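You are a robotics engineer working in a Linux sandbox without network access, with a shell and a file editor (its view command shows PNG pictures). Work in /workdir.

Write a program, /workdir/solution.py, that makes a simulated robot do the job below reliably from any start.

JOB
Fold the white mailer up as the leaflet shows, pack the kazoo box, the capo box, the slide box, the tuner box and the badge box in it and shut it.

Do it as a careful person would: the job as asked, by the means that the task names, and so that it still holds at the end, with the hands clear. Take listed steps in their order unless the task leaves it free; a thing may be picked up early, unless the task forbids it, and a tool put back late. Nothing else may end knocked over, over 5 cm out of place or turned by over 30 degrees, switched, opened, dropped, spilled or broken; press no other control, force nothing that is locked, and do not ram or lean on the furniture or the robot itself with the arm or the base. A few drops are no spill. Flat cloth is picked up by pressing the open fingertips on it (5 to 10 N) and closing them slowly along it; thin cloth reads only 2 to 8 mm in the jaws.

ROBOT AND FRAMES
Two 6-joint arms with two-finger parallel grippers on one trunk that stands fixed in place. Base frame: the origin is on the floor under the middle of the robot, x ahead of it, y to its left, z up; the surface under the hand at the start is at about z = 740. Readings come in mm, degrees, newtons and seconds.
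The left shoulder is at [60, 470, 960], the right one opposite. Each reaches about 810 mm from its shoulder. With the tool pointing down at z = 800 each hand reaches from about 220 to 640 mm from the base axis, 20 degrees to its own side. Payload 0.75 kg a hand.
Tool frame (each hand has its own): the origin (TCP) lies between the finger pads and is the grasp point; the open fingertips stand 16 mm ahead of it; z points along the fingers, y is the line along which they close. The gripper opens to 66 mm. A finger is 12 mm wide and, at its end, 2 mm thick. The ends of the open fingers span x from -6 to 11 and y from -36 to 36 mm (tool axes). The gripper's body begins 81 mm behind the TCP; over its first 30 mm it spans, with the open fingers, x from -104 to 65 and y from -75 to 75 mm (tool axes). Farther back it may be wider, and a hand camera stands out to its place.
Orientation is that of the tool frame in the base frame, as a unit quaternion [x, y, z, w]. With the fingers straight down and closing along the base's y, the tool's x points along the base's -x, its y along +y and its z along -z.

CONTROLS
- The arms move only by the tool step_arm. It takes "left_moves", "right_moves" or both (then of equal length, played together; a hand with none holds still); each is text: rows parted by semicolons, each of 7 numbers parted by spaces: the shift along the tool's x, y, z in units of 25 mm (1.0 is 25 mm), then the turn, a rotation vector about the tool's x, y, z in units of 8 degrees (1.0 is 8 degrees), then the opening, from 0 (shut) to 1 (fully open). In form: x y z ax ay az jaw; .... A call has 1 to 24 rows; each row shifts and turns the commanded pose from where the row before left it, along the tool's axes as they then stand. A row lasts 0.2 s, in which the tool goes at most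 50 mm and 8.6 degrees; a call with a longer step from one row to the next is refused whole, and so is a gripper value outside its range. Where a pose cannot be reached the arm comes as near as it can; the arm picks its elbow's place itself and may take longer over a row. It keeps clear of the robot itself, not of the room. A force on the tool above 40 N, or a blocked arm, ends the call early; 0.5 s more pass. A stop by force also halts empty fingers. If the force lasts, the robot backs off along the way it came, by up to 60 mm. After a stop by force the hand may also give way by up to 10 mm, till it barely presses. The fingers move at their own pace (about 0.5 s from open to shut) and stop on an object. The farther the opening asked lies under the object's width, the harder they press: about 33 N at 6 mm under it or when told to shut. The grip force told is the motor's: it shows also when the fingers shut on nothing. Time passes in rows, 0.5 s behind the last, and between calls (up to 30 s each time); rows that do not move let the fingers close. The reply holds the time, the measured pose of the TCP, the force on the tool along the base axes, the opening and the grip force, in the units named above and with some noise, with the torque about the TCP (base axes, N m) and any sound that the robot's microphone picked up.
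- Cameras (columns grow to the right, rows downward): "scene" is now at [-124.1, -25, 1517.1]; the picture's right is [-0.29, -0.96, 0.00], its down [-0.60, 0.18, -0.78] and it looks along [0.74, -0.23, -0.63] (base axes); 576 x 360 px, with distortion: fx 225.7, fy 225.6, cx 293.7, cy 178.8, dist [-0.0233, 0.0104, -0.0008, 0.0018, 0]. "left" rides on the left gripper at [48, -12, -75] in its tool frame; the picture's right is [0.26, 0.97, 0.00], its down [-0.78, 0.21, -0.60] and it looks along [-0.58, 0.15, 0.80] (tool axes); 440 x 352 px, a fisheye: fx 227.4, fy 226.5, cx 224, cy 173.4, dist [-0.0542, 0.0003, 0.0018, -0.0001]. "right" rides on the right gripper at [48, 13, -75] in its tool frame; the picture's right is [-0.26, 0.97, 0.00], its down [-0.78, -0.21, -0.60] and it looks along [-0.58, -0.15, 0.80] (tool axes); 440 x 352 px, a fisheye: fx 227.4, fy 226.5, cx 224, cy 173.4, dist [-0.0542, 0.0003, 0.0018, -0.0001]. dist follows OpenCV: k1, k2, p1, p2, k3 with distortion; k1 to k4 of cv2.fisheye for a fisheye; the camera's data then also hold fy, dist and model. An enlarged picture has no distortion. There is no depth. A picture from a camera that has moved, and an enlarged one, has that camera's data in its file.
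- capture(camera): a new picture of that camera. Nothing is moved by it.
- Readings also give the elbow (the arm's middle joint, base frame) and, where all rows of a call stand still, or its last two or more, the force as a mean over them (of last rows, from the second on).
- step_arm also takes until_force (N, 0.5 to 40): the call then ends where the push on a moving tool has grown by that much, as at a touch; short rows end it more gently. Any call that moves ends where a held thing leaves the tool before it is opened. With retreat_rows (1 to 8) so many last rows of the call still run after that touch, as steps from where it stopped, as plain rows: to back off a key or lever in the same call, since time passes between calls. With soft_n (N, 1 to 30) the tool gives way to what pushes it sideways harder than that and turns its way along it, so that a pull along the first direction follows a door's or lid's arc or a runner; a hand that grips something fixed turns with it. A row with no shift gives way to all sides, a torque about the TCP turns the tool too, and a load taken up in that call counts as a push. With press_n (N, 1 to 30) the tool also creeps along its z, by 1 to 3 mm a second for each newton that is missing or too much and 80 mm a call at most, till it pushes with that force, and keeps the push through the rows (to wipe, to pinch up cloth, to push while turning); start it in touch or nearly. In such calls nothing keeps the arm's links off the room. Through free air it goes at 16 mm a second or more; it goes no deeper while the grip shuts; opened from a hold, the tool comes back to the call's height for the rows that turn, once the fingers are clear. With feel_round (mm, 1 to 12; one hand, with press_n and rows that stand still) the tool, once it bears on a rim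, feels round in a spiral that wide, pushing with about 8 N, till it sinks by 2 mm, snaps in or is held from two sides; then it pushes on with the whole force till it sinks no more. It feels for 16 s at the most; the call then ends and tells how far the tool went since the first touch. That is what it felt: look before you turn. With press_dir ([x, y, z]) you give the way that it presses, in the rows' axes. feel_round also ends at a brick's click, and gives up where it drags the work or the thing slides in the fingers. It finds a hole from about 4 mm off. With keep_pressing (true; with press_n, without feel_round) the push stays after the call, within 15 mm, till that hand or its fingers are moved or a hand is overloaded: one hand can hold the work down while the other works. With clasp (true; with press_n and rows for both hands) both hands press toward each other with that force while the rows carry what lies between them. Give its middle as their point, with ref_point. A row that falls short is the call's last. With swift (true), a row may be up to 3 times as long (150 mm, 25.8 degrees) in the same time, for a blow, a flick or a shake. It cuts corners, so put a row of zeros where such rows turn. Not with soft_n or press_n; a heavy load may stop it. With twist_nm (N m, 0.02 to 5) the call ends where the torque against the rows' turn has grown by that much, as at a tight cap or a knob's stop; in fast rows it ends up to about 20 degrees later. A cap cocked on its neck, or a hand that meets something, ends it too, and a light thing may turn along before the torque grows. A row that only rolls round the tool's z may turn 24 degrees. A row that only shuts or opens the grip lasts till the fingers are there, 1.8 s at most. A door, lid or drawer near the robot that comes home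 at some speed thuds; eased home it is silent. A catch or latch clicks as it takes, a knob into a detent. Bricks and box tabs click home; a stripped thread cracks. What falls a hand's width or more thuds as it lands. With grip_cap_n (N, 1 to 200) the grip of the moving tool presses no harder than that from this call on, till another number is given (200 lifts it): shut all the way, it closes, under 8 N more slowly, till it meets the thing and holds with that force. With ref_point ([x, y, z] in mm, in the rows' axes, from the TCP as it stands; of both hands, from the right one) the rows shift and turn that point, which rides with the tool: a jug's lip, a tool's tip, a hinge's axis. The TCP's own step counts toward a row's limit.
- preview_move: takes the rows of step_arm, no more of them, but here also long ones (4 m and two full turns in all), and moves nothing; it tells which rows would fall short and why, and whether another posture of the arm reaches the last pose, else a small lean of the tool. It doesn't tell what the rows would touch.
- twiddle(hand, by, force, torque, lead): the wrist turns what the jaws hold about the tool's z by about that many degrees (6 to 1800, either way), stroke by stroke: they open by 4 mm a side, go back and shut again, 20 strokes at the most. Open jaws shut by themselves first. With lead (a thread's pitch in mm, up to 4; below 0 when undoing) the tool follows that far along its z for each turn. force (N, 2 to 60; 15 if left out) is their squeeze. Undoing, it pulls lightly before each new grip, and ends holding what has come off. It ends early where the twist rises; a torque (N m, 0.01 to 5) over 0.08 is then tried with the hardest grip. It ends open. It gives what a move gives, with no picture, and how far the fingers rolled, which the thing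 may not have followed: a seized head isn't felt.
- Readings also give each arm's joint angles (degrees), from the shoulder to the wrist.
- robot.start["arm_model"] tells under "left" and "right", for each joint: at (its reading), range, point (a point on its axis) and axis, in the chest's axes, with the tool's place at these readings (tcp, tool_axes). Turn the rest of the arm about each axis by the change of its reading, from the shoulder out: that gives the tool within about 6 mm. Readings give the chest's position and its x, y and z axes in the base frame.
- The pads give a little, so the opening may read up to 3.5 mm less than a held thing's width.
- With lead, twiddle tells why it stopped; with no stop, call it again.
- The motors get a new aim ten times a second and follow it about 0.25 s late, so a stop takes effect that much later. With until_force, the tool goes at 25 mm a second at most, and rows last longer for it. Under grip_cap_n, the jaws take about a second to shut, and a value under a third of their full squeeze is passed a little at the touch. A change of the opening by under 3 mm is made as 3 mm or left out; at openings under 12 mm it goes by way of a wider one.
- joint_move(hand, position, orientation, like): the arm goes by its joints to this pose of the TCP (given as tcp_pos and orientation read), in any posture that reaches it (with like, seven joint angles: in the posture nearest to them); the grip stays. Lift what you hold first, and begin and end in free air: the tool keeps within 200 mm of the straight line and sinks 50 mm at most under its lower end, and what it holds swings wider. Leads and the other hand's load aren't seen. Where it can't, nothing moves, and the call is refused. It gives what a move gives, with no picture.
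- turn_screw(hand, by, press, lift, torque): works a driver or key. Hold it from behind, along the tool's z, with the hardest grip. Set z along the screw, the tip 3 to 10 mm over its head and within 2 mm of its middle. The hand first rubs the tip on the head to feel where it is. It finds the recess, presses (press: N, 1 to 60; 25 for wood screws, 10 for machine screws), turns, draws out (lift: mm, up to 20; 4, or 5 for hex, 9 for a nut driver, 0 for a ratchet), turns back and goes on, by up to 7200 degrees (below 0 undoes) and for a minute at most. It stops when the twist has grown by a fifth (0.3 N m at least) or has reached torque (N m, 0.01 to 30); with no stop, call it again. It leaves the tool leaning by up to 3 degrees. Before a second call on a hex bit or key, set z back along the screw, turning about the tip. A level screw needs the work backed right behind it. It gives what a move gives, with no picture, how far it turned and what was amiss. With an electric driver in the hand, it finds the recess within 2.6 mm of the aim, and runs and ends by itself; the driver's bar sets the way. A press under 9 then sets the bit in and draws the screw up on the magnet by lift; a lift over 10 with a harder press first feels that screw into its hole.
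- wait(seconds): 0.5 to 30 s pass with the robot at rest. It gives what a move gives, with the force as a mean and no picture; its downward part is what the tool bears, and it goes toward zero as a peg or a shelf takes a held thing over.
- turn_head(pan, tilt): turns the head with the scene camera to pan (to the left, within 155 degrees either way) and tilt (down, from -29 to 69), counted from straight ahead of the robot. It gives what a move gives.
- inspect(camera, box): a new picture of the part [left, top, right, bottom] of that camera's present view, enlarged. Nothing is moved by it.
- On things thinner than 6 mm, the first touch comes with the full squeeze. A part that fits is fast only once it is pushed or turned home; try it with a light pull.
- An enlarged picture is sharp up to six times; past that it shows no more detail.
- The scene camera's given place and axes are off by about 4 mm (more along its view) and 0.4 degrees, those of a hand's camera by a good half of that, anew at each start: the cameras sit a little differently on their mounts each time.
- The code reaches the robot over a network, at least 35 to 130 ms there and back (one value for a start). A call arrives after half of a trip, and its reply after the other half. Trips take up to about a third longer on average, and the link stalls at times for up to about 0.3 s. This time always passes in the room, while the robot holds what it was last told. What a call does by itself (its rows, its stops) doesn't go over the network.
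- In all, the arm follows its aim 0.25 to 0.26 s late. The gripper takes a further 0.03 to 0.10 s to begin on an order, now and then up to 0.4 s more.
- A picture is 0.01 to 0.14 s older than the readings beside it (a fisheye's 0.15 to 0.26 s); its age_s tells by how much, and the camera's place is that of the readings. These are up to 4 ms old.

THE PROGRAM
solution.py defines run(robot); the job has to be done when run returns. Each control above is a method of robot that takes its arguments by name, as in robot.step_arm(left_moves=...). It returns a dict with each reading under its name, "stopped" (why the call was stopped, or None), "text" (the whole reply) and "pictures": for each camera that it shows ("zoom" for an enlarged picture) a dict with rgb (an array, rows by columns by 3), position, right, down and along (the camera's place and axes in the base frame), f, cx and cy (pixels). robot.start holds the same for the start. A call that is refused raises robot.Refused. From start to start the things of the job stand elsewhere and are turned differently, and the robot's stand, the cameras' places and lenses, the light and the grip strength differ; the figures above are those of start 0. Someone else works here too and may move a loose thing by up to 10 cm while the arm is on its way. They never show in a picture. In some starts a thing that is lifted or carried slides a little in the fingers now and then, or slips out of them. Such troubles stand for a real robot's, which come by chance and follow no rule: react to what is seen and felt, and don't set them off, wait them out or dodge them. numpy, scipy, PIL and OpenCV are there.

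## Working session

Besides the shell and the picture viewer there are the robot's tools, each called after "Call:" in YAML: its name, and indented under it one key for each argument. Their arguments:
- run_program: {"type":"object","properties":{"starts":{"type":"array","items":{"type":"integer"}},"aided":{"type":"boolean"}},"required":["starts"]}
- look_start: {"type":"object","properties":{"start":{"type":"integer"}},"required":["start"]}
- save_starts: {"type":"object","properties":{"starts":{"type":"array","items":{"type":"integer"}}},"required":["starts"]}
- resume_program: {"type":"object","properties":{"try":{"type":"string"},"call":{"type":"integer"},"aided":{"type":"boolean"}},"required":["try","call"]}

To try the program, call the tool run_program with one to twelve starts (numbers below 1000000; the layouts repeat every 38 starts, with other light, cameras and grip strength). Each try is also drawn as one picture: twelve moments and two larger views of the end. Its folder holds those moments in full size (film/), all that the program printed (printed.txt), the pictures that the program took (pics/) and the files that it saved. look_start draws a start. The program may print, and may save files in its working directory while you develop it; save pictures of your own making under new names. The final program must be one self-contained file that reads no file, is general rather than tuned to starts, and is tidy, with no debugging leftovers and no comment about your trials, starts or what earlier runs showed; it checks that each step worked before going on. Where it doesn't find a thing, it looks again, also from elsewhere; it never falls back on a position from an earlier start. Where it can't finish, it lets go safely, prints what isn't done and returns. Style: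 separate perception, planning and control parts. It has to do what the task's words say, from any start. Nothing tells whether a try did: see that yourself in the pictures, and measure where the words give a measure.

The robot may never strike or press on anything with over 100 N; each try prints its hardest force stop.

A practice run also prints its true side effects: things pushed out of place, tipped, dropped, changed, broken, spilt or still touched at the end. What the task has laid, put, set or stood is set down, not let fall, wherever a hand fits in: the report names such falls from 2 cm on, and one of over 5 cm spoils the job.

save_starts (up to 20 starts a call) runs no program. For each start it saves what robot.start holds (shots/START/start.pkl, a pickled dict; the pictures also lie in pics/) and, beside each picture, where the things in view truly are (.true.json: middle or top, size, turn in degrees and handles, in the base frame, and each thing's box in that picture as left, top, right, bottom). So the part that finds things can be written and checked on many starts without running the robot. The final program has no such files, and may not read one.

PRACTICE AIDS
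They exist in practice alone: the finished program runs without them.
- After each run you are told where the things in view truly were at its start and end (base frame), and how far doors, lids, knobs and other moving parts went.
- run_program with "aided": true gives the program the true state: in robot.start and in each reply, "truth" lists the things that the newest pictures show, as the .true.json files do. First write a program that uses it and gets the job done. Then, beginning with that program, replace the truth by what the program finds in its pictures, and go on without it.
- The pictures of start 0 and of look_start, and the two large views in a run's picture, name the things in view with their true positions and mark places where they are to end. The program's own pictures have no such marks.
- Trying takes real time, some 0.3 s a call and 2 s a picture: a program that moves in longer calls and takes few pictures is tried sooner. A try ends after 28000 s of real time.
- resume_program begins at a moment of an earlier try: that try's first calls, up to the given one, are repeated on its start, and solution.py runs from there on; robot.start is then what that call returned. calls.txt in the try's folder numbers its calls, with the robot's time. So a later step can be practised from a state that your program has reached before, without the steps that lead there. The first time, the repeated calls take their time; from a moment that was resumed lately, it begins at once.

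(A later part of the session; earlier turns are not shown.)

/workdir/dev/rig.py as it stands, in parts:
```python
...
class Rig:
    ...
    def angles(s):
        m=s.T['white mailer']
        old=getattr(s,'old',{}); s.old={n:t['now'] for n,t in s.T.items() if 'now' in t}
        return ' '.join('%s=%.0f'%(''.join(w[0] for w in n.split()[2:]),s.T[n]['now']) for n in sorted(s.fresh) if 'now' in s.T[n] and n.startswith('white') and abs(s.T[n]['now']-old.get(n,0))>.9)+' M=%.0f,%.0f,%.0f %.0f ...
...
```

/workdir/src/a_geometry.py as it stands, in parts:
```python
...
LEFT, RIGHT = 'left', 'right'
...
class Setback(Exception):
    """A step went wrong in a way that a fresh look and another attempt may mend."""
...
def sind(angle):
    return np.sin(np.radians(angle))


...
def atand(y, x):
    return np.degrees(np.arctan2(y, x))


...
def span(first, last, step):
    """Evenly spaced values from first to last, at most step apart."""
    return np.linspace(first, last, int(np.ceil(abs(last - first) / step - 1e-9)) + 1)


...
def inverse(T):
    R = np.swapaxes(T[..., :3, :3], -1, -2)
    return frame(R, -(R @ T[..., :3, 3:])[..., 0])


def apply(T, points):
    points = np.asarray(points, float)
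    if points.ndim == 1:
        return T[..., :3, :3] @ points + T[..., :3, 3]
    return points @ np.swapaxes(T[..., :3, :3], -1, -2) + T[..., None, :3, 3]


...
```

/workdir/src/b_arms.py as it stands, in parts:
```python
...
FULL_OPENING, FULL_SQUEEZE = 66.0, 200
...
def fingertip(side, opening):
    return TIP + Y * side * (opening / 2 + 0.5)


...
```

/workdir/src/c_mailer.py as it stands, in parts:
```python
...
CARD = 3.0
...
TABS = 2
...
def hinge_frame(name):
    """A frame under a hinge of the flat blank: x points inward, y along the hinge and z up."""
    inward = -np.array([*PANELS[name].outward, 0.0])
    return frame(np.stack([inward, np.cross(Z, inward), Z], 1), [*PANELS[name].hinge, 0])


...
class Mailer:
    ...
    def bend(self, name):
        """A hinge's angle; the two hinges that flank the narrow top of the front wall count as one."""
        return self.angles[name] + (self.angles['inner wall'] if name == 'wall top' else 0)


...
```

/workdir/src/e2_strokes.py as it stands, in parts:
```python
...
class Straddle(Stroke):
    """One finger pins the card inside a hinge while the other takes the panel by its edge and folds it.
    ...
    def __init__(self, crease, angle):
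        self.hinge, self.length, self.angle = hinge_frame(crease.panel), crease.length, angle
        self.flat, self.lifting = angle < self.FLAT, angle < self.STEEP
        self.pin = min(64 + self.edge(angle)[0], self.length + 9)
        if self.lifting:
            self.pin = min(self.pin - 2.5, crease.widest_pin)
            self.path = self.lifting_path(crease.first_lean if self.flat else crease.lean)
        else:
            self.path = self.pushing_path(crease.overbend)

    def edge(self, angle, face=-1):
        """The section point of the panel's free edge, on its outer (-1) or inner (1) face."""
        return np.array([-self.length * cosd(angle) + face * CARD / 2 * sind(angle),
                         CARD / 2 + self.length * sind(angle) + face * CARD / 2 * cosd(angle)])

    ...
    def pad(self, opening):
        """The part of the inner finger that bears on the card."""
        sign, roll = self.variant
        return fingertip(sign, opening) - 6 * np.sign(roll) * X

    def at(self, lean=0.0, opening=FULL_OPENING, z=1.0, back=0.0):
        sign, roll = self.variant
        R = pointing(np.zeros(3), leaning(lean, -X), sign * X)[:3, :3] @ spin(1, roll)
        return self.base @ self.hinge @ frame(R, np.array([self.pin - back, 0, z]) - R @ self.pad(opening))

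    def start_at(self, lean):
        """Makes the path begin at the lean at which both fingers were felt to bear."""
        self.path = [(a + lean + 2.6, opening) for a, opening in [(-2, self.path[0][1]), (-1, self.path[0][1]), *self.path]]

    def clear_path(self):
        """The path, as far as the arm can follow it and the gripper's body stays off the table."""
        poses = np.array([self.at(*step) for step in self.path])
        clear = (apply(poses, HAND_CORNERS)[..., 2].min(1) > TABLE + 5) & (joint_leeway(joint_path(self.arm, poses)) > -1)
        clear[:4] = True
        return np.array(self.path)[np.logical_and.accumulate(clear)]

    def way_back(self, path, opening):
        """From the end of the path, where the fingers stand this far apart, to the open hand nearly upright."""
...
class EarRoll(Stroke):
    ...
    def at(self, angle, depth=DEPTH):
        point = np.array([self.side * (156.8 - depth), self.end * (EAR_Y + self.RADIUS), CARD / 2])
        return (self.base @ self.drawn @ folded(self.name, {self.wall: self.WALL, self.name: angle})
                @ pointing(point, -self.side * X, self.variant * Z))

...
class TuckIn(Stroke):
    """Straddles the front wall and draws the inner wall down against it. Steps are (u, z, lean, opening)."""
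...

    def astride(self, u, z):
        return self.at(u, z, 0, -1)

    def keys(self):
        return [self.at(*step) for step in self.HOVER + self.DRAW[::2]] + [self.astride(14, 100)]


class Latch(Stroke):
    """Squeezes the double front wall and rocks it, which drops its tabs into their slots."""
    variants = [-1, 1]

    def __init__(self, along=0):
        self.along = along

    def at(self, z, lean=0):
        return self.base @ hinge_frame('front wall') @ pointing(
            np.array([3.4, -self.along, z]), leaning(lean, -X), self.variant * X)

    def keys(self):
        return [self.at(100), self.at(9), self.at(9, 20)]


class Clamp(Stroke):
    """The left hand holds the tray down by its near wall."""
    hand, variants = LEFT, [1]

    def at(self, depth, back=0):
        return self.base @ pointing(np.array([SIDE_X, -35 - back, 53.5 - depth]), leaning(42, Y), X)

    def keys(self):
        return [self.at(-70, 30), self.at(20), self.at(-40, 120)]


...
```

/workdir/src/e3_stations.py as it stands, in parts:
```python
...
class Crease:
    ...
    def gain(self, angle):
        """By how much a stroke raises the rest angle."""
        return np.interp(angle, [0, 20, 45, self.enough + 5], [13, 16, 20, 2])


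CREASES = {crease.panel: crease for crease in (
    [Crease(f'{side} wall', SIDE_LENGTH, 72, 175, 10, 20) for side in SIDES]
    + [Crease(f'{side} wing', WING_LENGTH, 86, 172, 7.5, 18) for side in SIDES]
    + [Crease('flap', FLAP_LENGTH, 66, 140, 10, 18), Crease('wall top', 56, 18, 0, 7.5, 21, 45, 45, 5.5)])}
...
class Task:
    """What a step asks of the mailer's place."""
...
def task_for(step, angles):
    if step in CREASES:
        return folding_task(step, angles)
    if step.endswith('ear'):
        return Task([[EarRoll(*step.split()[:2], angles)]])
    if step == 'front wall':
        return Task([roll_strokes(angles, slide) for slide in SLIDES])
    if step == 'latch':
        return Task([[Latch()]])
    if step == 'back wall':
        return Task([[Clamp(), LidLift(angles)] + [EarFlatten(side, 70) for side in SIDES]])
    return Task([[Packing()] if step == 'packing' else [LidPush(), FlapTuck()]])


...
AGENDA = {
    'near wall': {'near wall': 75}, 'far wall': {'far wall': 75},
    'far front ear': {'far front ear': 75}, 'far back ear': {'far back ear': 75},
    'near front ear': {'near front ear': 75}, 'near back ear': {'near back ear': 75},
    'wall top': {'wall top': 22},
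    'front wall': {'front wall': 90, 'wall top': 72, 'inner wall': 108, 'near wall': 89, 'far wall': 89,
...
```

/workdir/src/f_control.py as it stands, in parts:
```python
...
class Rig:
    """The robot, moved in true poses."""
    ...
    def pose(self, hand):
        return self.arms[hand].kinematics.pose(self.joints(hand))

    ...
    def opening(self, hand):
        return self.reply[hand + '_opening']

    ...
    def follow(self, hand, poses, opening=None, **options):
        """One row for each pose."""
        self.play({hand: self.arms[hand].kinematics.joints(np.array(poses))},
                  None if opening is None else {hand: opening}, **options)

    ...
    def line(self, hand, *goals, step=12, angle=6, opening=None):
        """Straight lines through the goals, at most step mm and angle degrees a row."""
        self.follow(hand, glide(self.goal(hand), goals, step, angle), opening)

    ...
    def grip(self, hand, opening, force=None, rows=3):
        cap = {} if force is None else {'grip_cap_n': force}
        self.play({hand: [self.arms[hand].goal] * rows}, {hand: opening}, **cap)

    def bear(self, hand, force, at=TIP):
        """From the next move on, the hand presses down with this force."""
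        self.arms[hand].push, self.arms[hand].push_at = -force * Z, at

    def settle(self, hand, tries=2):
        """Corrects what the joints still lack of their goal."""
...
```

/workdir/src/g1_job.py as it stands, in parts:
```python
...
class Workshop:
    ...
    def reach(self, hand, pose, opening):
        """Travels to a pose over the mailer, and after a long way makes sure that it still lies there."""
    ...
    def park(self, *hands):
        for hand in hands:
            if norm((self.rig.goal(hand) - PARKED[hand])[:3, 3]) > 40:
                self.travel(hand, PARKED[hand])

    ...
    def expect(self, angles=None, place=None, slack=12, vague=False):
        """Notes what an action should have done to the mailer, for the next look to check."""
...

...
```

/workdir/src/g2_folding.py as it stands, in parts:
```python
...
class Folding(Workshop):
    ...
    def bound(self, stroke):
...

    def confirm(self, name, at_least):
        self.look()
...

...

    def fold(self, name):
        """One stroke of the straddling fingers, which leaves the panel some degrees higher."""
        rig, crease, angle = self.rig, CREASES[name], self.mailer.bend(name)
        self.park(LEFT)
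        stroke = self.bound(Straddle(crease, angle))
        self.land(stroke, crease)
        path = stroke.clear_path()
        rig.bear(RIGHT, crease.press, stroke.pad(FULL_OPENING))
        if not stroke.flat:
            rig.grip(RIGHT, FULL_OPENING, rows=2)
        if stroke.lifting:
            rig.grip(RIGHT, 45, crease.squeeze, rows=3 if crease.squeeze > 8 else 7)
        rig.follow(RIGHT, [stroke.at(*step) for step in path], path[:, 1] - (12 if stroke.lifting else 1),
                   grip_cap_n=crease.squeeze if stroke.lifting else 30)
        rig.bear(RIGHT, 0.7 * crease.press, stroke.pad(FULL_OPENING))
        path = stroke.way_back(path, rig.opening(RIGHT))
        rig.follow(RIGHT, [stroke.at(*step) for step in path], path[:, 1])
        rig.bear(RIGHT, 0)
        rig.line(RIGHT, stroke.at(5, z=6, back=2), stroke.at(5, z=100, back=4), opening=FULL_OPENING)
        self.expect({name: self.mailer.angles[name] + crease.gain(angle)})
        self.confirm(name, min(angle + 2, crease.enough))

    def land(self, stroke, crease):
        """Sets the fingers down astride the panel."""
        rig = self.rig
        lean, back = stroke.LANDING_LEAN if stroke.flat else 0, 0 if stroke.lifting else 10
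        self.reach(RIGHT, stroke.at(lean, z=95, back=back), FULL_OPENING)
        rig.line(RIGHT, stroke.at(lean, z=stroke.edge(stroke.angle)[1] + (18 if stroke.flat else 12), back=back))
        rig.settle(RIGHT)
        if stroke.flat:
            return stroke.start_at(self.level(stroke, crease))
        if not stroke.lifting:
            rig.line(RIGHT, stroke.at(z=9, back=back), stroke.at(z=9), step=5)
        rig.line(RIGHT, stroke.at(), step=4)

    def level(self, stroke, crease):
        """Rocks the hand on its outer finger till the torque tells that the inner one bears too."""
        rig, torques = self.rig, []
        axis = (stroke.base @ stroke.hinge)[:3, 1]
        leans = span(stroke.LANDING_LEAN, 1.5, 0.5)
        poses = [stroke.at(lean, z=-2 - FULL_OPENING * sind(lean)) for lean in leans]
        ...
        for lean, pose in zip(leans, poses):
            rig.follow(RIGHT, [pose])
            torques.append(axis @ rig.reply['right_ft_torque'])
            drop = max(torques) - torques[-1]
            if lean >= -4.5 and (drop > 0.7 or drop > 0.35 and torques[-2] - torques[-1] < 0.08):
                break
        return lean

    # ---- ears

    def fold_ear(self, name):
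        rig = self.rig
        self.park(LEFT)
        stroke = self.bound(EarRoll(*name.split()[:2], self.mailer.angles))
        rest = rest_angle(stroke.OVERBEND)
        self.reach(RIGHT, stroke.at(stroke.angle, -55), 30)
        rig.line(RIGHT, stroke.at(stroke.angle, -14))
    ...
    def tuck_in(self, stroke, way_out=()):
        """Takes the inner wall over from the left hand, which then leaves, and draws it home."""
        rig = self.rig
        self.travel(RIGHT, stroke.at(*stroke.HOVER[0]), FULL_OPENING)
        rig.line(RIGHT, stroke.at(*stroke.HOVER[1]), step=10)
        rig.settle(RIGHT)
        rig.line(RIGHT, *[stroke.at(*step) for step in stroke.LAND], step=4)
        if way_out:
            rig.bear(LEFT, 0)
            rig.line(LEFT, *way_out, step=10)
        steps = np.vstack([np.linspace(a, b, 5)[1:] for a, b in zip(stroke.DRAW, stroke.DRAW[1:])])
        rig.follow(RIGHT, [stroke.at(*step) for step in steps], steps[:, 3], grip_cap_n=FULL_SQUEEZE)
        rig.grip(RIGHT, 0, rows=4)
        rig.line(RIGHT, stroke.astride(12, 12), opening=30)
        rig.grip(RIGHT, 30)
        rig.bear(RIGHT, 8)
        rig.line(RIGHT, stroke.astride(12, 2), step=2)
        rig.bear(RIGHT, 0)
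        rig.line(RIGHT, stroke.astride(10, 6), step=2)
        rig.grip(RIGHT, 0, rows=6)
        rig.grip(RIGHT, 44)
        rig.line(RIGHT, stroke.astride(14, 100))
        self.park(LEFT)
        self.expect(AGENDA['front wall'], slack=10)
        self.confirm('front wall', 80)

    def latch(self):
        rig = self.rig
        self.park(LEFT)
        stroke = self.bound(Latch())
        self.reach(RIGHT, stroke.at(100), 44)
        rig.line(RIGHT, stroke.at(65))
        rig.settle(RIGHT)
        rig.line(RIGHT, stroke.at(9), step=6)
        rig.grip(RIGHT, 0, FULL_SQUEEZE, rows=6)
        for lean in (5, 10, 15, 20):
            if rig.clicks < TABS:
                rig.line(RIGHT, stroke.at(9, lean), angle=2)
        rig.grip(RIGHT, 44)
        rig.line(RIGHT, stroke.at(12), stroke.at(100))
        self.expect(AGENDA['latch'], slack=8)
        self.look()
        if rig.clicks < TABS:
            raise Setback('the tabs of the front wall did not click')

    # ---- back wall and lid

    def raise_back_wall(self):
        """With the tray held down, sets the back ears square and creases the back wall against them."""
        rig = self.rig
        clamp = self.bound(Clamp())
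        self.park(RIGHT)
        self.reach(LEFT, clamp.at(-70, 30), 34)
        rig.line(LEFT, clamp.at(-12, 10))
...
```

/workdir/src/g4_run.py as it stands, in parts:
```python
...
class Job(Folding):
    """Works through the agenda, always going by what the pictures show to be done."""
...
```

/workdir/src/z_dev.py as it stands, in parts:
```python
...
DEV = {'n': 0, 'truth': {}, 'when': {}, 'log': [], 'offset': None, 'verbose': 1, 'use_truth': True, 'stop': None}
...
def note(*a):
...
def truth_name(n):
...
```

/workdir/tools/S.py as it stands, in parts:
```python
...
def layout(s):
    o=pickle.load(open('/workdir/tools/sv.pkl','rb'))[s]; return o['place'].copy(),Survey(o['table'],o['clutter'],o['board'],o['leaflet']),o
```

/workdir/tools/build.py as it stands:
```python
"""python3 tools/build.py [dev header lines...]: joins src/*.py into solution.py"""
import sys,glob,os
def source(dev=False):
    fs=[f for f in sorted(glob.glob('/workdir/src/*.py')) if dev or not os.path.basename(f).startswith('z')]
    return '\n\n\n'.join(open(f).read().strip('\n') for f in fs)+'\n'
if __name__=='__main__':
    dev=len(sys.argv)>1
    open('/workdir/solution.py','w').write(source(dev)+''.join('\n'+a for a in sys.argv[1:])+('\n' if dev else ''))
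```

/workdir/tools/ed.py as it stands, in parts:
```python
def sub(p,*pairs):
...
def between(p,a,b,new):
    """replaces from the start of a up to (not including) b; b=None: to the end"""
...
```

```bash
cd /workdir/tools; cat ed.py; cat > /tmp/e1.py <<'EOF'
import sys; sys.path.insert(0,'/workdir/tools')
from ed import *
between('g2_folding', "    def fold(self, name):", "    # ---- ears", '''    def fold(self, name):
        """One stroke of the straddling fingers, which leaves the panel some degrees higher."""
        rig, crease, angle = self.rig, CREASES[name], self.mailer.bend(name)
        self.park(LEFT)
        stroke = self.bound(Straddle(crease, angle))
        press = crease.press if stroke.lifting else 12
        self.land(stroke, press)
        path = stroke.clear_path()
        if stroke.lifting:
            rig.grip(RIGHT, 45, crease.squeeze, rows=3 if crease.squeeze > 8 else 7)
        rig.follow(RIGHT, [stroke.at(*step) for step in path], path[:, 1] - (12 if stroke.lifting else 1),
                   grip_cap_n=crease.squeeze if stroke.lifting else 30)
        rig.bear(RIGHT, 0.7 * press, stroke.pad(FULL_OPENING))
        path = stroke.way_back(path, rig.opening(RIGHT))
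        rig.follow(RIGHT, [stroke.at(*step) for step in path], path[:, 1])
        rig.bear(RIGHT, 0)
        rig.line(RIGHT, stroke.at(5, z=6, back=2), stroke.at(5, z=100, back=4), opening=FULL_OPENING)
        self.expect({name: self.mailer.angles[name] + crease.gain(angle)})
        self.confirm(name, min(angle + 2, crease.enough))

    def land(self, stroke, press):
        """Sets the fingers down astride the panel, and pins the card with the inner one."""
        rig = self.rig
        lean, back = stroke.LANDING_LEAN if stroke.flat else 0, 0 if stroke.lifting else 10
        self.reach(RIGHT, stroke.at(lean, z=95, back=back), FULL_OPENING)
        rig.line(RIGHT, stroke.at(lean, z=stroke.edge(stroke.angle)[1] + (18 if stroke.flat else 12), back=back))
        rig.settle(RIGHT)
        if not stroke.lifting:
            rig.line(RIGHT, stroke.at(z=9, back=back), stroke.at(z=9), step=5)
        rig.line(RIGHT, stroke.on_outer_finger(lean) if stroke.flat else stroke.at(), step=4)
        rig.bear(RIGHT, press, stroke.pad(FULL_OPENING))
        rig.grip(RIGHT, FULL_OPENING, rows=2)
        if stroke.flat:
            stroke.start_at(self.level(stroke))

    def level(self, stroke):
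        """Rocks the hand on its outer finger till the inner one bears and the outer one begins to rise."""
        pads, heights = stroke.pad(FULL_OPENING) * [[1, 1, 1], [1, -1, 1]], []
        for lean in span(stroke.LANDING_LEAN, 3, 0.5):
            self.rig.follow(RIGHT, [stroke.on_outer_finger(lean)])
            inner, outer = apply(self.rig.pose(RIGHT), pads)[:, 2]
            if len(heights) > 1 and outer > np.median(heights[-3:]) + 0.25 and inner - outer < CARD + 1.5:
                break
            heights.append(outer)
        return lean

''')
sub('e2_strokes', '''    def start_at(self, lean):
        """Makes the path begin at the lean at which both fingers were felt to bear."""
        self.path = [(a + lean + 2.6, opening) for a, opening in [(-2, self.path[0][1]), (-1, self.path[0][1]), *self.path]]
''', '''    def on_outer_finger(self, lean):
        return self.at(lean, z=max(-2 - FULL_OPENING * sind(lean), 1))

    def start_at(self, lean):
        """Makes the path begin at the lean at which both fingers were felt to bear."""
        self.path = [(a + lean + 2, opening) for a, opening in [(-1, self.path[0][1]), *self.path]]
''')
sub('e3_stations', "SIDE_LENGTH, 72, 175, 10, 20)", "SIDE_LENGTH, 70, 155, 10, 20)")
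sub('e3_stations', "    if step == 'latch':\n        return Task([[Latch()]])", "    if step == 'latch':\n        return Task([[TuckIn()]])")
between('e2_strokes', "class Latch(Stroke):", "class Clamp(Stroke):", "")
sub('e2_strokes', '''    def astride(self, u, z):
        return self.at(u, z, 0, -1)

    def keys(self):
        return [self.at(*step) for step in self.HOVER + self.DRAW[::2]] + [self.astride(14, 100)]
''', '''    def astride(self, u, z, lean=0):
        return self.at(u, z, lean, -1)

    def keys(self):
        return [self.at(*step) for step in self.HOVER + self.DRAW[::2]] + [self.astride(14, 100), self.astride(6, 7, 20)]
''')
between('g2_folding', "        rig.grip(RIGHT, 0, rows=4)\n        rig.line(RIGHT, stroke.astride(12, 12), opening=30)", "    # ---- back wall and lid", '''        rig.grip(RIGHT, 0, rows=4)
        for _ in range(3):
            if rig.clicks < TABS:
                self.seat_tabs(stroke)
        rig.bear(RIGHT, 4)
        rig.line(RIGHT, stroke.astride(12, 7), opening=30)
        rig.line(RIGHT, stroke.astride(20, 7), opening=FULL_OPENING)
        rig.grip(RIGHT, FULL_OPENING, rows=2)
        rig.bear(RIGHT, 0)
        rig.line(RIGHT, stroke.astride(20, 100))
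        self.park(LEFT)
        self.expect(AGENDA['latch' if rig.clicks >= TABS else 'front wall'], slack=10)
        self.confirm('front wall', 80)

    def seat_tabs(self, stroke):
        """Takes the double wall deep between the fingers and rocks it, which drops its tabs into their slots."""
        rig = self.rig
        rig.bear(RIGHT, 0)
        rig.line(RIGHT, stroke.astride(12, 12), opening=30)
        rig.grip(RIGHT, 30)
        rig.bear(RIGHT, 8)
        rig.line(RIGHT, stroke.astride(12, 2), step=2)
        rig.bear(RIGHT, 0)
        rig.line(RIGHT, stroke.astride(10, 7), step=2)
        rig.grip(RIGHT, 0, rows=6)
        rig.bear(RIGHT, 8)
        for lean in (0, 5, 10, 15, 20):
            if rig.clicks < TABS:
                rig.line(RIGHT, stroke.astride(6, 7, lean), angle=2)

    def latch(self):
        self.park(LEFT)
        self.tuck_in(self.bound(TuckIn()))
        if self.rig.clicks < TABS:
            raise Setback('the tabs of the front wall did not click')

''')
EOF
python3 /tmp/e1.py
cat > ../src/zz_exp.py <<'EOF'
def trace(method, hinge, rows=24, truth=()):
    """log the right hand's state after every step_arm inside a method"""
    f = getattr(Job, method)
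    def g(w, *a, **k):
        call = Rig.call; Rig.ROWS_PER_CALL = rows
        def c(rig, name, **kw):
            r = call(rig, name, **kw)
            if name == 'step_arm':
                F = w.mailer.pose @ hinge_frame(hinge or a[0]); P = inverse(F) @ rig.pose(RIGHT); d = rig.opening(RIGHT)
                t = sorted([apply(P, fingertip(s, d))[[0, 2]] for s in (1, -1)], key=lambda p: -p[0]); x = ''
                if truth and t[0][1] < 45:
                    call(rig, 'capture', camera='right'); T = DEV['truth']; x = ' '.join('%.0f' % T[truth_name(n)]['now'] for n in truth) + ' tilt %.0f' % T['white mailer']['tilt']
                if t[0][1] < 45: note('    %d lean %.1f in %s out %s d %.1f g %.0f F %s %s' % (DEV['n'], atand(-P[0, 2], -P[2, 2]), t[0], t[1], d, r['right_finger_force'], np.round(F[:3, :3].T @ r['right_contact_force']), x))
            return r
        Rig.call = c
        try: return f(w, *a, **k)
        finally: Rig.call = call; Rig.ROWS_PER_CALL = 24
    setattr(Job, method, g)
def only(rounds):
    Job.MOST_ROUNDS = rounds
EOF
cd ..; python3 tools/build.py "resumed('063_start7',107)" "trace('fold',None,8)" "only(5)"
```

```text
def sub(p,*pairs):
    p='/workdir/src/'+p; s=open(p).read()
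    for a,b in zip(pairs[::2],pairs[1::2]):
        assert s.count(a)==1,(p,a,s.count(a)); s=s.replace(a,b)
    open(p,'w').write(s)
def between(p,a,b,new):
    """replaces from the start of a up to (not including) b; b=None: to the end"""
    p='/workdir/src/'+p; s=open(p).read(); assert s.count(a)==1,(p,a,s.count(a)); i=s.index(a); j=len(s) if b is None else s.index(b,i+1)
    open(p,'w').write(s[:i]+new+s[j:])Traceback (most recent call last):
  File "/tmp/e1.py", line 3, in <module>
    between('g2_folding', "    def fold(self, name):", "    # ---- ears", '''    def fold(self, name):
    ~~~~~~~^^^^^^^^^^^^^^^^^^^^^^^^^^^^^^^^^^^^^^^^^^^^^^^^^^^^^^^^^^^^^^^^^^^^^^^^^^^^^^^^^^^^^^^^^^^
            """One stroke of the straddling fingers, which leaves the panel some degrees higher."""
            ^^^^^^^^^^^^^^^^^^^^^^^^^^^^^^^^^^^^^^^^^^^^^^^^^^^^^^^^^^^^^^^^^^^^^^^^^^^^^^^^^^^^^^^
    ...<43 lines>...
    
    
    ''')
    ^^^^
  File "/workdir/tools/ed.py", line 8, in between
    p='/workdir/src/'+p; s=open(p).read(); assert s.count(a)==1,(p,a,s.count(a)); i=s.index(a); j=len(s) if b is None else s.index(b,i+1)
                           ~~~~^^^
FileNotFoundError: [Errno 2] No such file or directory: '/workdir/src/g2_folding'
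```

Call:
resume_program:
  try: "063_start7"
  call: 107
  aided: true

```text
start 7: the program ran to its end; ended at 381 s after 155 calls; force stops 0; side effects: none; picture: runs/065_start7/film.png
truly, at the start (base frame, mm): white mailer middle [377.0, -321.0, 741.0], turned 150.0 degrees; kazoo box middle [286.0, 54.0, 760.0], turned 101.0 degrees; white mailer inside top [376.0, -322.0, 743.0], turned 150.0 degrees; capo box middle [358.0, 64.0, 759.0], turned 94.0 degrees; slide box middle [430.0, 74.0, 761.0], turned 103.0 degrees; tuner box middle [513.0, 42.0, 760.0], turned 95.0 degrees; badge box middle [500.0, 129.0, 758.0], turned 102.0 degrees; order board middle [403.0, 70.0, 744.0], turned 98.0 degrees; white mailer right front ear middle [320.0, -153.0, 741.0], turned to -0.0 degrees (shut 90.0, open 0.0); white mailer front wall middle [436.0, -218.0, 741.0], turned to -0.0 degrees (shut 90.0, open 0.0); white mailer right side middle [262.0, -254.0, 741.0], turned to 0.0 degrees (shut 90.0, open 0.0); white mailer wall top middle [451.0, -192.0, 741.0], turned to -0.0 degrees (shut 90.0, open 0.0); white mailer inner wall middle [465.0, -167.0, 741.0], turned to -0.0 degrees (shut 90.0, open 0.0); white mailer right back ear middle [203.0, -356.0, 741.0], turned to 0.0 degrees (shut 90.0, open 0.0); white mailer back wall middle [318.0, -423.0, 741.0], turned to -0.0 degrees (shut 90.0, open 0.0); orange cloth middle [657.0, 144.0, 757.0], its own corners [[632.0, 241.0, 741.0], [666.0, 168.0, 741.0], [744.0, 56.0, 741.0], [571.0, 135.0, 741.0]], 29% lying open
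truly, at the end (base frame, mm): white mailer middle [372.0, -319.0, 741.0], turned 151.0 degrees; kazoo box middle [286.0, 54.0, 760.0], turned 101.0 degrees; white mailer inside top [371.0, -320.0, 743.0], turned 151.0 degrees; capo box middle [358.0, 64.0, 759.0], turned 94.0 degrees; slide box middle [430.0, 74.0, 761.0], turned 103.0 degrees; tuner box middle [513.0, 42.0, 760.0], turned 95.0 degrees; badge box middle [500.0, 129.0, 758.0], turned 102.0 degrees; white mailer lid middle [258.0, -520.0, 742.0], turned to -0.0 degrees (shut 90.0, open 0.0); white mailer left lid wing middle [364.0, -584.0, 741.0], turned to -0.0 degrees (shut 90.0, open 0.0); white mailer lid flap middle [205.0, -615.0, 741.0], turned to 0.0 degrees (shut 90.0, open 0.0); white mailer back wall middle [314.0, -422.0, 742.0], turned to 0.0 degrees (shut 90.0, open 0.0); white mailer left back ear middle [430.0, -487.0, 742.0], turned to 0.0 degrees (shut 90.0, open 0.0); white mailer right lid wing middle [150.0, -463.0, 742.0], turned to 0.1 degrees (shut 90.0, open 0.0); white mailer right back ear middle [199.0, -356.0, 742.0], turned to 0.2 degrees (shut 90.0, open 0.0); white mailer left side middle [488.0, -384.0, 742.0], turned to 0.0 degrees (shut 90.0, open 0.0); white mailer right side middle [256.0, -253.0, 742.0], turned to 0.1 degrees (shut 90.0, open 0.0)
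truly, parts that move: white mailer right front ear turns from 90 (shut) to 0 (open) degrees: -0 at the start, -0 to -0 on the way, 0 at the end; white mailer front wall turns from 90 (shut) to 0 (open) degrees: -0 at the start, -0 to 0.1 on the way, 0.1 at the end; white mailer right side turns from 90 (shut) to 0 (open) degrees: 0 at the start, 0 to 12.4 on the way, 0.1 at the end; white mailer wall top turns from 90 (shut) to 0 (open) degrees: -0 at the start, -0 to -0 on the way, -0 at the end; white mailer inner wall turns from 90 (shut) to 0 (open) degrees: -0 at the start, -0 to -0 on the way, -0 at the end; white mailer right back ear turns from 90 (shut) to 0 (open) degrees: 0 at the start, 0 to 0.2 on the way, 0.2 at the end; white mailer back wall turns from 90 (shut) to 0 (open) degrees: -0 at the start, -0 to 0.1 on the way, 0 at the end; white mailer lid turns from 90 (shut) to 0 (open) degrees: -0 at the start, -0 to -0 on the way, -0 at the end
near wall: the near wall stands at 0 degrees only
near wall: the near wall stands at 0 degrees only
near wall: the near wall stands at 0 degrees only
near wall: the near wall stands at 0 degrees only
near wall: the near wall stands at 0 degrees only
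Stopping: too many attempts. Not done: near wall, far wall, far front ear, far back ear, near front ear, near back ear, wall top, front wall, latch, far wing, near wing, flap, back wall, lid.
```

```bash
cd /workdir; head -40 runs/065_start7/notes.txt; sed -i "s|p='/workdir/src/'+p;|p='/workdir/src/'+p.removesuffix('.py')+'.py';|" tools/ed.py; python3 /tmp/e1.py; python3 tools/build.py "resumed('063_start7',107)" "trace('fold',None,8)" "only(3)"
```

```text
fold near wall @107 t=193
  look 110 (371,-309,150.2)  
    112 lean -6.4 in [ 9.1 20.4] out [-57.5  13. ] d 66.0 g 0 F [-0. -0.  4.] 
    113 lean -6.5 in [8.6 8.5] out [-57.6   1.1] d 65.6 g 0 F [-0. -6.  9.] 
    114 lean -6.6 in [8.8 8.3] out [-57.4   1. ] d 65.6 g 0 F [ 0. -2. 20.] 
    115 lean -6.6 in [8.7 8.1] out [-57.5   0.8] d 65.6 g 0 F [ 1. -2. 21.] 
    116 lean -5.8 in [8.6 7.2] out [-57.3   0.9] d 65.2 g 0 F [-0. -8. 20.] 
    117 lean -5.3 in [9.  6.7] out [-57.3   1.1] d 65.6 g 0 F [ 0. -5. 17.] 
    118 lean -4.8 in [8.9 6.1] out [-57.5   1. ] d 65.6 g 0 F [-1. -8. 17.] 
    119 lean -4.6 in [9.  5.8] out [-57.4   0.9] d 65.6 g 0 F [ -0. -10.  17.] 
    120 lean -4.1 in [9.1 5.2] out [-57.3   0.8] d 65.6 g 0 F [-0. -9. 18.] 
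    121 lean -3.7 in [9.1 4.6] out [-57.3   0.9] d 65.6 g 0 F [ -1. -11.  17.] 
    122 lean -3.0 in [9.  4.2] out [-57.5   1. ] d 65.6 g 0 F [-0. -7. 14.] 
  level -3.0
    123 lean -2.7 in [6.7 3.9] out [-54.6   1.1] d 60.4 g 10 F [-1. -9. 20.] 
    124 lean 7.2 in [7.  3.7] out [-53.6  11.3] d 60.0 g 8 F [-5. -8. 19.] 
    125 lean 18.9 in [5.8 4.1] out [-41.   20.2] d 48.4 g 0 F [-0. -4. 15.] 
    126 lean 30.7 in [6.3 4.4] out [-35.5  29.3] d 47.6 g 0 F [-4. -8. 14.] 
    127 lean 32.5 in [6.3 4.1] out [-34.3  30. ] d 47.2 g 0 F [-4. -8. 15.] 
    128 lean 33.2 in [6.4 4.3] out [-47.7  39.5] d 63.6 g 0 F [ 3.  8. 10.] 
    129 lean 8.1 in [5.6 3.7] out [-58.8  12.7] d 64.0 g 0 F [-1.  7. 12.] 
  look 132 (370,-308,150.2)  
SETBACK the near wall stands at 0 degrees only
let_go @133 t=227
  look 135 (370,-308,150.2)  
fold near wall @136 t=230
  look 139 (370,-308,150.2)  
    141 lean -6.4 in [ 8.7 21.3] out [-57.5  14. ] d 65.6 g 0 F [0. 1. 3.] 
    142 lean -6.5 in [8.5 8.5] out [-57.7   1.1] d 65.6 g 0 F [-3. -7.  6.] 
    143 lean -6.4 in [8.5 8. ] out [-57.7   1. ] d 65.6 g 0 F [-0. -2. 17.] 
    144 lean -6.4 in [8.3 8. ] out [-57.5   1. ] d 65.2 g 0 F [-1. -3. 20.] 
    145 lean -5.8 in [8.4 7.4] out [-57.9   1.1] d 65.6 g 0 F [-2. -4. 18.] 
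    146 lean -5.2 in [8.1 6.8] out [-57.9   1.1] d 65.2 g 0 F [-1. -9. 15.] 
    147 lean -4.5 in [8.5 6. ] out [-57.9   1.1] d 65.6 g 0 F [ -2. -10.  16.] 
    148 lean -4.3 in [8.3 5.5] out [-57.7   0.9] d 65.2 g 0 F [-0. -9. 17.] 
    149 lean -3.6 in [8.8 4.6] out [-57.7   0.9] d 65.6 g 0 F [ -2. -13.  17.] 
    150 lean -3.4 in [8.8 4.5] out [-57.7   1.1] d 65.6 g 0 F [-0. -7. 16.] 
    151 lean -3.0 in [8.7 4.2] out [-57.8   1.2] d 65.6 g 0 F [-2. -9. 16.] 
    152 lean -2.5 in [8.6 3.7] out [-57.9   0.8] d 65.6 g 0 F [-1. -9. 14.] 
  level -2.5
```

```bash
cd /workdir; python3 tools/build.py "resumed('063_start7',107)" "trace('fold',None,8,['near wall'])" "only(2)" "CREASES['near wall'].squeeze=15"
```

```text
(no output)
```

Call:
resume_program:
  try: "063_start7"
  call: 107
  aided: true

```text
start 7: the program ran to its end; ended at 277 s after 94 calls; force stops 0; side effects: none; picture: runs/066_start7/film.png
truly, at the start (base frame, mm): white mailer middle [377.0, -321.0, 741.0], turned 150.0 degrees; kazoo box middle [286.0, 54.0, 760.0], turned 101.0 degrees; white mailer inside top [376.0, -322.0, 743.0], turned 150.0 degrees; capo box middle [358.0, 64.0, 759.0], turned 94.0 degrees; slide box middle [430.0, 74.0, 761.0], turned 103.0 degrees; tuner box middle [513.0, 42.0, 760.0], turned 95.0 degrees; badge box middle [500.0, 129.0, 758.0], turned 102.0 degrees; order board middle [403.0, 70.0, 744.0], turned 98.0 degrees; white mailer right front ear middle [320.0, -153.0, 741.0], turned to -0.0 degrees (shut 90.0, open 0.0); white mailer front wall middle [436.0, -218.0, 741.0], turned to -0.0 degrees (shut 90.0, open 0.0); white mailer right side middle [262.0, -254.0, 741.0], turned to 0.0 degrees (shut 90.0, open 0.0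); white mailer wall top middle [451.0, -192.0, 741.0], turned to -0.0 degrees (shut 90.0, open 0.0); white mailer inner wall middle [465.0, -167.0, 741.0], turned to -0.0 degrees (shut 90.0, open 0.0); white mailer right back ear middle [203.0, -356.0, 741.0], turned to 0.0 degrees (shut 90.0, open 0.0); white mailer back wall middle [318.0, -423.0, 741.0], turned to -0.0 degrees (shut 90.0, open 0.0); orange cloth middle [657.0, 144.0, 757.0], its own corners [[632.0, 241.0, 741.0], [666.0, 168.0, 741.0], [744.0, 56.0, 741.0], [571.0, 135.0, 741.0]], 29% lying open
truly, at the end (base frame, mm): white mailer middle [391.0, -329.0, 741.0], turned 149.0 degrees; kazoo box middle [286.0, 54.0, 760.0], turned 101.0 degrees; white mailer inside top [390.0, -330.0, 743.0], turned 149.0 degrees; capo box middle [358.0, 64.0, 759.0], turned 94.0 degrees; slide box middle [430.0, 74.0, 761.0], turned 103.0 degrees; tuner box middle [513.0, 42.0, 760.0], turned 95.0 degrees; badge box middle [500.0, 129.0, 758.0], turned 102.0 degrees; white mailer lid middle [273.0, -528.0, 742.0], turned to -0.0 degrees (shut 90.0, open 0.0); white mailer left lid wing middle [377.0, -594.0, 742.0], turned to -0.0 degrees (shut 90.0, open 0.0); white mailer lid flap middle [218.0, -622.0, 741.0], turned to 0.0 degrees (shut 90.0, open 0.0); white mailer back wall middle [331.0, -431.0, 742.0], turned to 0.0 degrees (shut 90.0, open 0.0); white mailer left back ear middle [446.0, -498.0, 742.0], turned to 0.2 degrees (shut 90.0, open 0.0); white mailer right lid wing middle [166.0, -469.0, 742.0], turned to 0.0 degrees (shut 90.0, open 0.0); white mailer right back ear middle [217.0, -363.0, 747.0], turned to 0.1 degrees (shut 90.0, open 0.0); white mailer left side middle [506.0, -397.0,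 742.0], turned to 0.0 degrees (shut 90.0, open 0.0); white mailer right side middle [277.0, -262.0, 747.0], turned to 11.6 degrees (shut 90.0, open 0.0)
truly, parts that move: white mailer right front ear turns from 90 (shut) to 0 (open) degrees: -0 at the start, -0 to -0 on the way, -0 at the end; white mailer front wall turns from 90 (shut) to 0 (open) degrees: -0 at the start, -0 to 0.2 on the way, 0.2 at the end; white mailer right side turns from 90 (shut) to 0 (open) degrees: 0 at the start, 0 to 36.1 on the way, 11.6 at the end; white mailer wall top turns from 90 (shut) to 0 (open) degrees: -0 at the start, -0 to -0 on the way, 0 at the end; white mailer inner wall turns from 90 (shut) to 0 (open) degrees: -0 at the start, -0 to -0 on the way, 0 at the end; white mailer right back ear turns from 90 (shut) to 0 (open) degrees: 0 at the start, 0 to 0.1 on the way, 0.1 at the end; white mailer back wall turns from 90 (shut) to 0 (open) degrees: -0 at the start, -0 to 0.1 on the way, 0 at the end; white mailer lid turns from 90 (shut) to 0 (open) degrees: -0 at the start, -0 to -0 on the way, -0 at the end
Stopping: too many attempts. Not done: near wall, far wall, far front ear, far back ear, near front ear, near back ear, wall top, front wall, latch, far wing, near wing, flap, back wall, lid.
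```

```bash
cd /workdir; head -42 runs/066_start7/notes.txt
```

```text
fold near wall @107 t=193
  look 110 (371,-309,150.2)  
    113 lean -6.5 in [ 9.4 20.6] out [-57.1  13. ] d 66.0 g 0 F [0. 2. 4.] 0 tilt 0
    115 lean -6.6 in [9.1 8.6] out [-57.4   1. ] d 66.0 g 0 F [-1. -6. 11.] 0 tilt 0
    117 lean -6.2 in [8.4 7.6] out [-57.1   1. ] d 64.8 g 0 F [ 2. -1. 22.] 0 tilt 0
    119 lean -6.1 in [8.4 7.6] out [-57.1   1. ] d 64.8 g 0 F [ 2. -2. 23.] 0 tilt 0
    121 lean -5.5 in [8.7 6.9] out [-57.2   1. ] d 65.2 g 0 F [ 1. -6. 22.] 0 tilt 0
    123 lean -5.3 in [8.4 6.4] out [-57.1   0.9] d 64.8 g 0 F [ 2. -9. 23.] 0 tilt 0
    125 lean -4.3 in [9.  5.2] out [-57.    0.9] d 65.2 g 0 F [  0. -12.  23.] 0 tilt 0
    127 lean -3.8 in [9.2 4.6] out [-57.3   0.8] d 65.6 g 0 F [ -1. -11.  24.] 0 tilt 0
    129 lean -3.5 in [8.9 4.2] out [-57.2   0.8] d 65.2 g 0 F [  0. -11.  23.] 0 tilt 0
    131 lean -3.2 in [9.  3.9] out [-57.2   0.8] d 65.2 g 0 F [ -0. -13.  22.] 0 tilt 0
    133 lean -3.0 in [9.  3.9] out [-57.2   1. ] d 65.2 g 0 F [-1. -5. 23.] 0 tilt 0
    135 lean -2.3 in [8.8 3.7] out [-58.1   1. ] d 66.0 g 0 F [-1. -5. 22.] 0 tilt 0
    137 lean -1.6 in [8.7 3.6] out [-58.2   1.1] d 66.0 g 0 F [-2. -4. 23.] 0 tilt 0
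    139 lean -1.4 in [8.6 3.7] out [-58.4   1.5] d 66.0 g 0 F [-2. -7. 18.] 0 tilt 0
  level -1.5
    141 lean -0.6 in [2.8 3.6] out [-54.2   2.7] d 56.0 g 11 F [-2. -6. 19.] 1 tilt 0
    143 lean 10.0 in [3.2 3.7] out [-52.6  13.1] d 55.6 g 10 F [-6. -7. 21.] 13 tilt 0
    145 lean 22.1 in [0.3 3.6] out [-43.6  21.4] d 46.4 g 0 F [-6. -6. 13.] 2 tilt 0
    147 lean 33.7 in [3.  3.7] out [-36.1  29.8] d 46.0 g 0 F [-7. -5. 11.] 2 tilt 0
    149 lean 34.0 in [7.4 3.2] out [-46.2  39.2] d 63.6 g 0 F [3. 8. 7.] 2 tilt 0
    151 lean 8.8 in [7. 4.] out [-58.1  13.9] d 64.8 g 0 F [1. 7. 9.] 3 tilt 0
  look 154 (378,-313,149.7) nw=3 
fold near wall @155 t=237
    158 lean -6.6 in [ 8.5 22.8] out [-57.7  15.4] d 65.6 g 0 F [1. 3. 3.] 3 tilt 0
    160 lean -6.7 in [8.5 8.9] out [-57.6   1.2] d 65.6 g 0 F [ 0. -4.  7.] 3 tilt 0
    162 lean -6.4 in [8.1 7.8] out [-57.3   1. ] d 64.8 g 0 F [ 1. -1. 20.] 3 tilt 0
    164 lean -6.4 in [8.2 7.8] out [-57.2   1. ] d 64.8 g 0 F [ 1. -1. 21.] 3 tilt 0
    166 lean -5.8 in [8.4 7.1] out [-57.1   1. ] d 64.8 g 0 F [ 0. -6. 20.] 3 tilt 0
    168 lean -4.9 in [8.4 5.8] out [-57.2   0.8] d 64.8 g 0 F [  1. -13.  22.] 3 tilt 0
    170 lean -4.6 in [8.5 5.7] out [-57.1   1. ] d 64.8 g 0 F [  1. -10.  21.] 3 tilt 0
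    172 lean -4.4 in [8.5 5.1] out [-57.1   0.8] d 64.8 g 0 F [ -0. -11.  21.] 3 tilt 0
    174 lean -3.6 in [8.7 4.6] out [-57.    1.1] d 64.8 g 0 F [  0. -10.  23.] 3 tilt 0
    176 lean -3.4 in [8.6 4.2] out [-57.1   0.9] d 64.8 g 0 F [ 1. -7. 21.] 3 tilt 0
    178 lean -3.0 in [8.7 3.9] out [-57.   1.] d 64.8 g 0 F [-1. -8. 20.] 3 tilt 0
    180 lean -2.6 in [8.7 3.8] out [-58.2   1.1] d 66.0 g 0 F [-1. -5. 21.] 3 tilt 0
    182 lean -2.0 in [8.7 3.7] out [-58.3   1.2] d 66.0 g 0 F [-2. -6. 21.] 3 tilt 0
    184 lean -1.3 in [8.5 3.6] out [-58.    1.9] d 65.6 g 0 F [-1. -4. 20.] 3 tilt 0
  level -1.5
    186 lean -0.8 in [-1.5  3.8] out [-53.7   3. ] d 51.2 g 12 F [-4. -6. 17.] 4 tilt 0
    188 lean 10.0 in [-1.   3.9] out [-52.4  12.8] d 51.2 g 4 F [-8. -7. 17.] 14 tilt 0
```

```bash
cd /workdir/tools; cat > /tmp/e1.py <<'EOF'
import sys; sys.path.insert(0,'/workdir/tools')
from ed import *
sub('g2_folding', '''            heights.append(outer)
        return lean
''', '''            heights.append(outer)
        self.rig.follow(RIGHT, [stroke.on_outer_finger(lean - 1.25)])
        return lean - 1.25
''', '"""Rocks the hand on its outer finger till the inner one bears and the outer one begins to rise."""', '"""Rocks the hand on its outer finger till that one begins to rise, and back till both fingers bear."""')
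sub('e2_strokes', "self.path = [(a + lean + 2, opening) for a, opening in [(-1, self.path[0][1]), *self.path]]", "self.path = [(a + lean + 2.6, opening) for a, opening in [(-2, self.path[0][1]), (-1, self.path[0][1]), *self.path]]",
 '''        self.pin = min(64 + self.edge(angle)[0], self.length + 9)
''', '''        if self.flat:
            self.variants = self.variants[:6]
        self.pin = min(64 + self.edge(angle)[0], self.length + 9)
''')
EOF
python3 /tmp/e1.py; cat dry2.py; cd ..; python3 tools/build.py "resumed('063_start7',107)" "trace('fold',None,8,['near wall'])" "only(6)"
```

```text
"""runs the job on the kinematic fake: every expectation comes true"""
from S import *
import S, fake
D='/tmp/dry'+sys.argv[1]; os.makedirs(D,exist_ok=True); os.chdir(D)
def prepare(w):
    p,w.survey,o=layout(s); w.room=Room(w.survey); w.mailer=Mailer(p); w.scene=Shot(w.rig.robot.start['pictures']['scene']); DEV['boxes']=o['boxes']
    for h in SIDE: w.rig.anchor(h); w.rig.line(h, shift(290 - w.rig.goal(h)[0, 3], -60 * SIDE[h], 30) @ w.rig.goal(h), step=30)
    w.park(RIGHT,LEFT)
def look(w):
    if w.mailer.angles['wall top']==80: w.rig.clicks=2
    w.doubt=Doubt()
Job.MOST_ROUNDS=70; Folding.level=lambda *a:-2.3; Job.prepare=prepare; Workshop.look=look; Rig.settle=lambda *a:None; Job.take_step=S._take
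_nm=StationPlanner.next_move
def nm(self,step,m):
    r=_nm(self,step,m); note("move?",step,r and (round(r.worth,1),round(r.leeway,1),type(r.stroke).__name__,getattr(r.stroke,"name",""),r.stroke.variant,r.stroke.merits(self.arms,self.room(step),m.pose[None]).max().round(1),r.stroke.bind(self.arms,self.room(step),m.pose) and "")); return r
StationPlanner.next_move=nm
for s in map(int,sys.argv[1:]):
    if os.path.exists('notes.txt'): os.remove('notes.txt')
    r=fake.Fake(s); t=time.time(); DEV['n']=0; print(s,end=' '); run(r); print('   rows',r.rows,'calls',DEV['n'],'%.0fs'%(time.time()-t),flush=True)
```

Call:
resume_program:
  try: "063_start7"
  call: 107
  aided: true

```text
start 7: the program ran to its end; ended at 415 s after 267 calls; force stops 1, the hardest at 45 N; side effects: none; picture: runs/067_start7/film.png
truly, at the start (base frame, mm): white mailer middle [377.0, -321.0, 741.0], turned 150.0 degrees; kazoo box middle [286.0, 54.0, 760.0], turned 101.0 degrees; white mailer inside top [376.0, -322.0, 743.0], turned 150.0 degrees; capo box middle [358.0, 64.0, 759.0], turned 94.0 degrees; slide box middle [430.0, 74.0, 761.0], turned 103.0 degrees; tuner box middle [513.0, 42.0, 760.0], turned 95.0 degrees; badge box middle [500.0, 129.0, 758.0], turned 102.0 degrees; order board middle [403.0, 70.0, 744.0], turned 98.0 degrees; white mailer right front ear middle [320.0, -153.0, 741.0], turned to -0.0 degrees (shut 90.0, open 0.0); white mailer front wall middle [436.0, -218.0, 741.0], turned to -0.0 degrees (shut 90.0, open 0.0); white mailer right side middle [262.0, -254.0, 741.0], turned to 0.0 degrees (shut 90.0, open 0.0); white mailer wall top middle [451.0, -192.0, 741.0], turned to -0.0 degrees (shut 90.0, open 0.0); white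 mailer inner wall middle [465.0, -167.0, 741.0], turned to -0.0 degrees (shut 90.0, open 0.0); white mailer right back ear middle [203.0, -356.0, 741.0], turned to 0.0 degrees (shut 90.0, open 0.0); white mailer back wall middle [318.0, -423.0, 741.0], turned to -0.0 degrees (shut 90.0, open 0.0); orange cloth middle [657.0, 144.0, 757.0], its own corners [[632.0, 241.0, 741.0], [666.0, 168.0, 741.0], [744.0, 56.0, 741.0], [571.0, 135.0, 741.0]], 29% lying open
truly, at the end (base frame, mm): white mailer middle [343.0, -306.0, 742.0], turned 150.0 degrees; kazoo box middle [286.0, 54.0, 760.0], turned 101.0 degrees; white mailer inside top [342.0, -307.0, 743.0], turned 150.0 degrees; capo box middle [358.0, 64.0, 759.0], turned 94.0 degrees; slide box middle [430.0, 74.0, 761.0], turned 103.0 degrees; tuner box middle [513.0, 42.0, 760.0], turned 95.0 degrees; badge box middle [500.0, 129.0, 758.0], turned 102.0 degrees; white mailer left lid wing middle [331.0, -570.0, 742.0], turned to 0.1 degrees (shut 90.0, open 0.0); white mailer lid middle [227.0, -506.0, 741.0], turned to 0.1 degrees (shut 90.0, open 0.0); white mailer left back ear middle [395.0, -472.0, 756.0], turned to 0.1 degrees (shut 90.0, open 0.0); white mailer lid flap middle [172.0, -600.0, 742.0], turned to 0.0 degrees (shut 90.0, open 0.0); white mailer back wall middle [283.0, -408.0, 742.0], turned to -0.1 degrees (shut 90.0, open 0.0); white mailer right lid wing middle [119.0, -447.0, 741.0], turned to -0.0 degrees (shut 90.0, open 0.0); white mailer left side middle [454.0, -371.0, 756.0], turned to 32.5 degrees (shut 90.0, open 0.0); white mailer right back ear middle [169.0, -341.0, 742.0], turned to 0.2 degrees (shut 90.0, open 0.0)
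truly, parts that move: white mailer right front ear turns from 90 (shut) to 0 (open) degrees: -0 at the start, -0 to -0 on the way, -0 at the end; white mailer front wall turns from 90 (shut) to 0 (open) degrees: -0 at the start, -0 to 0.2 on the way, 0.1 at the end; white mailer right side turns from 90 (shut) to 0 (open) degrees: 0 at the start, 0 to 0.3 on the way, 0.3 at the end; white mailer wall top turns from 90 (shut) to 0 (open) degrees: -0 at the start, -0 to -0 on the way, -0 at the end; white mailer inner wall turns from 90 (shut) to 0 (open) degrees: -0 at the start, -0 to -0 on the way, -0 at the end; white mailer right back ear turns from 90 (shut) to 0 (open) degrees: 0 at the start, 0 to 0.2 on the way, 0.2 at the end; white mailer back wall turns from 90 (shut) to 0 (open) degrees: -0 at the start, -0.1 to 0.1 on the way, -0.1 at the end; white mailer lid turns from 90 (shut) to 0 (open) degrees: -0 at the start, -0 to 0.1 on the way, 0.1 at the end
near wall: the far wall stands at 0 degrees only
near wall: the far wall stands at 0 degrees only
STOP call 367 stopped in row 1 (right hand): the force on the tool passed its limit at 45 N (the readings are from after the
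near wall: stopped in row 1 (right hand): the force on the tool passed its limit at 45 N (the reading
Stopping: too many attempts. Not done: near wall, far wall, far front ear, far back ear, near front ear, near back ear, wall top, front wall, latch, far wing, near wing, flap, back wall, lid.
```

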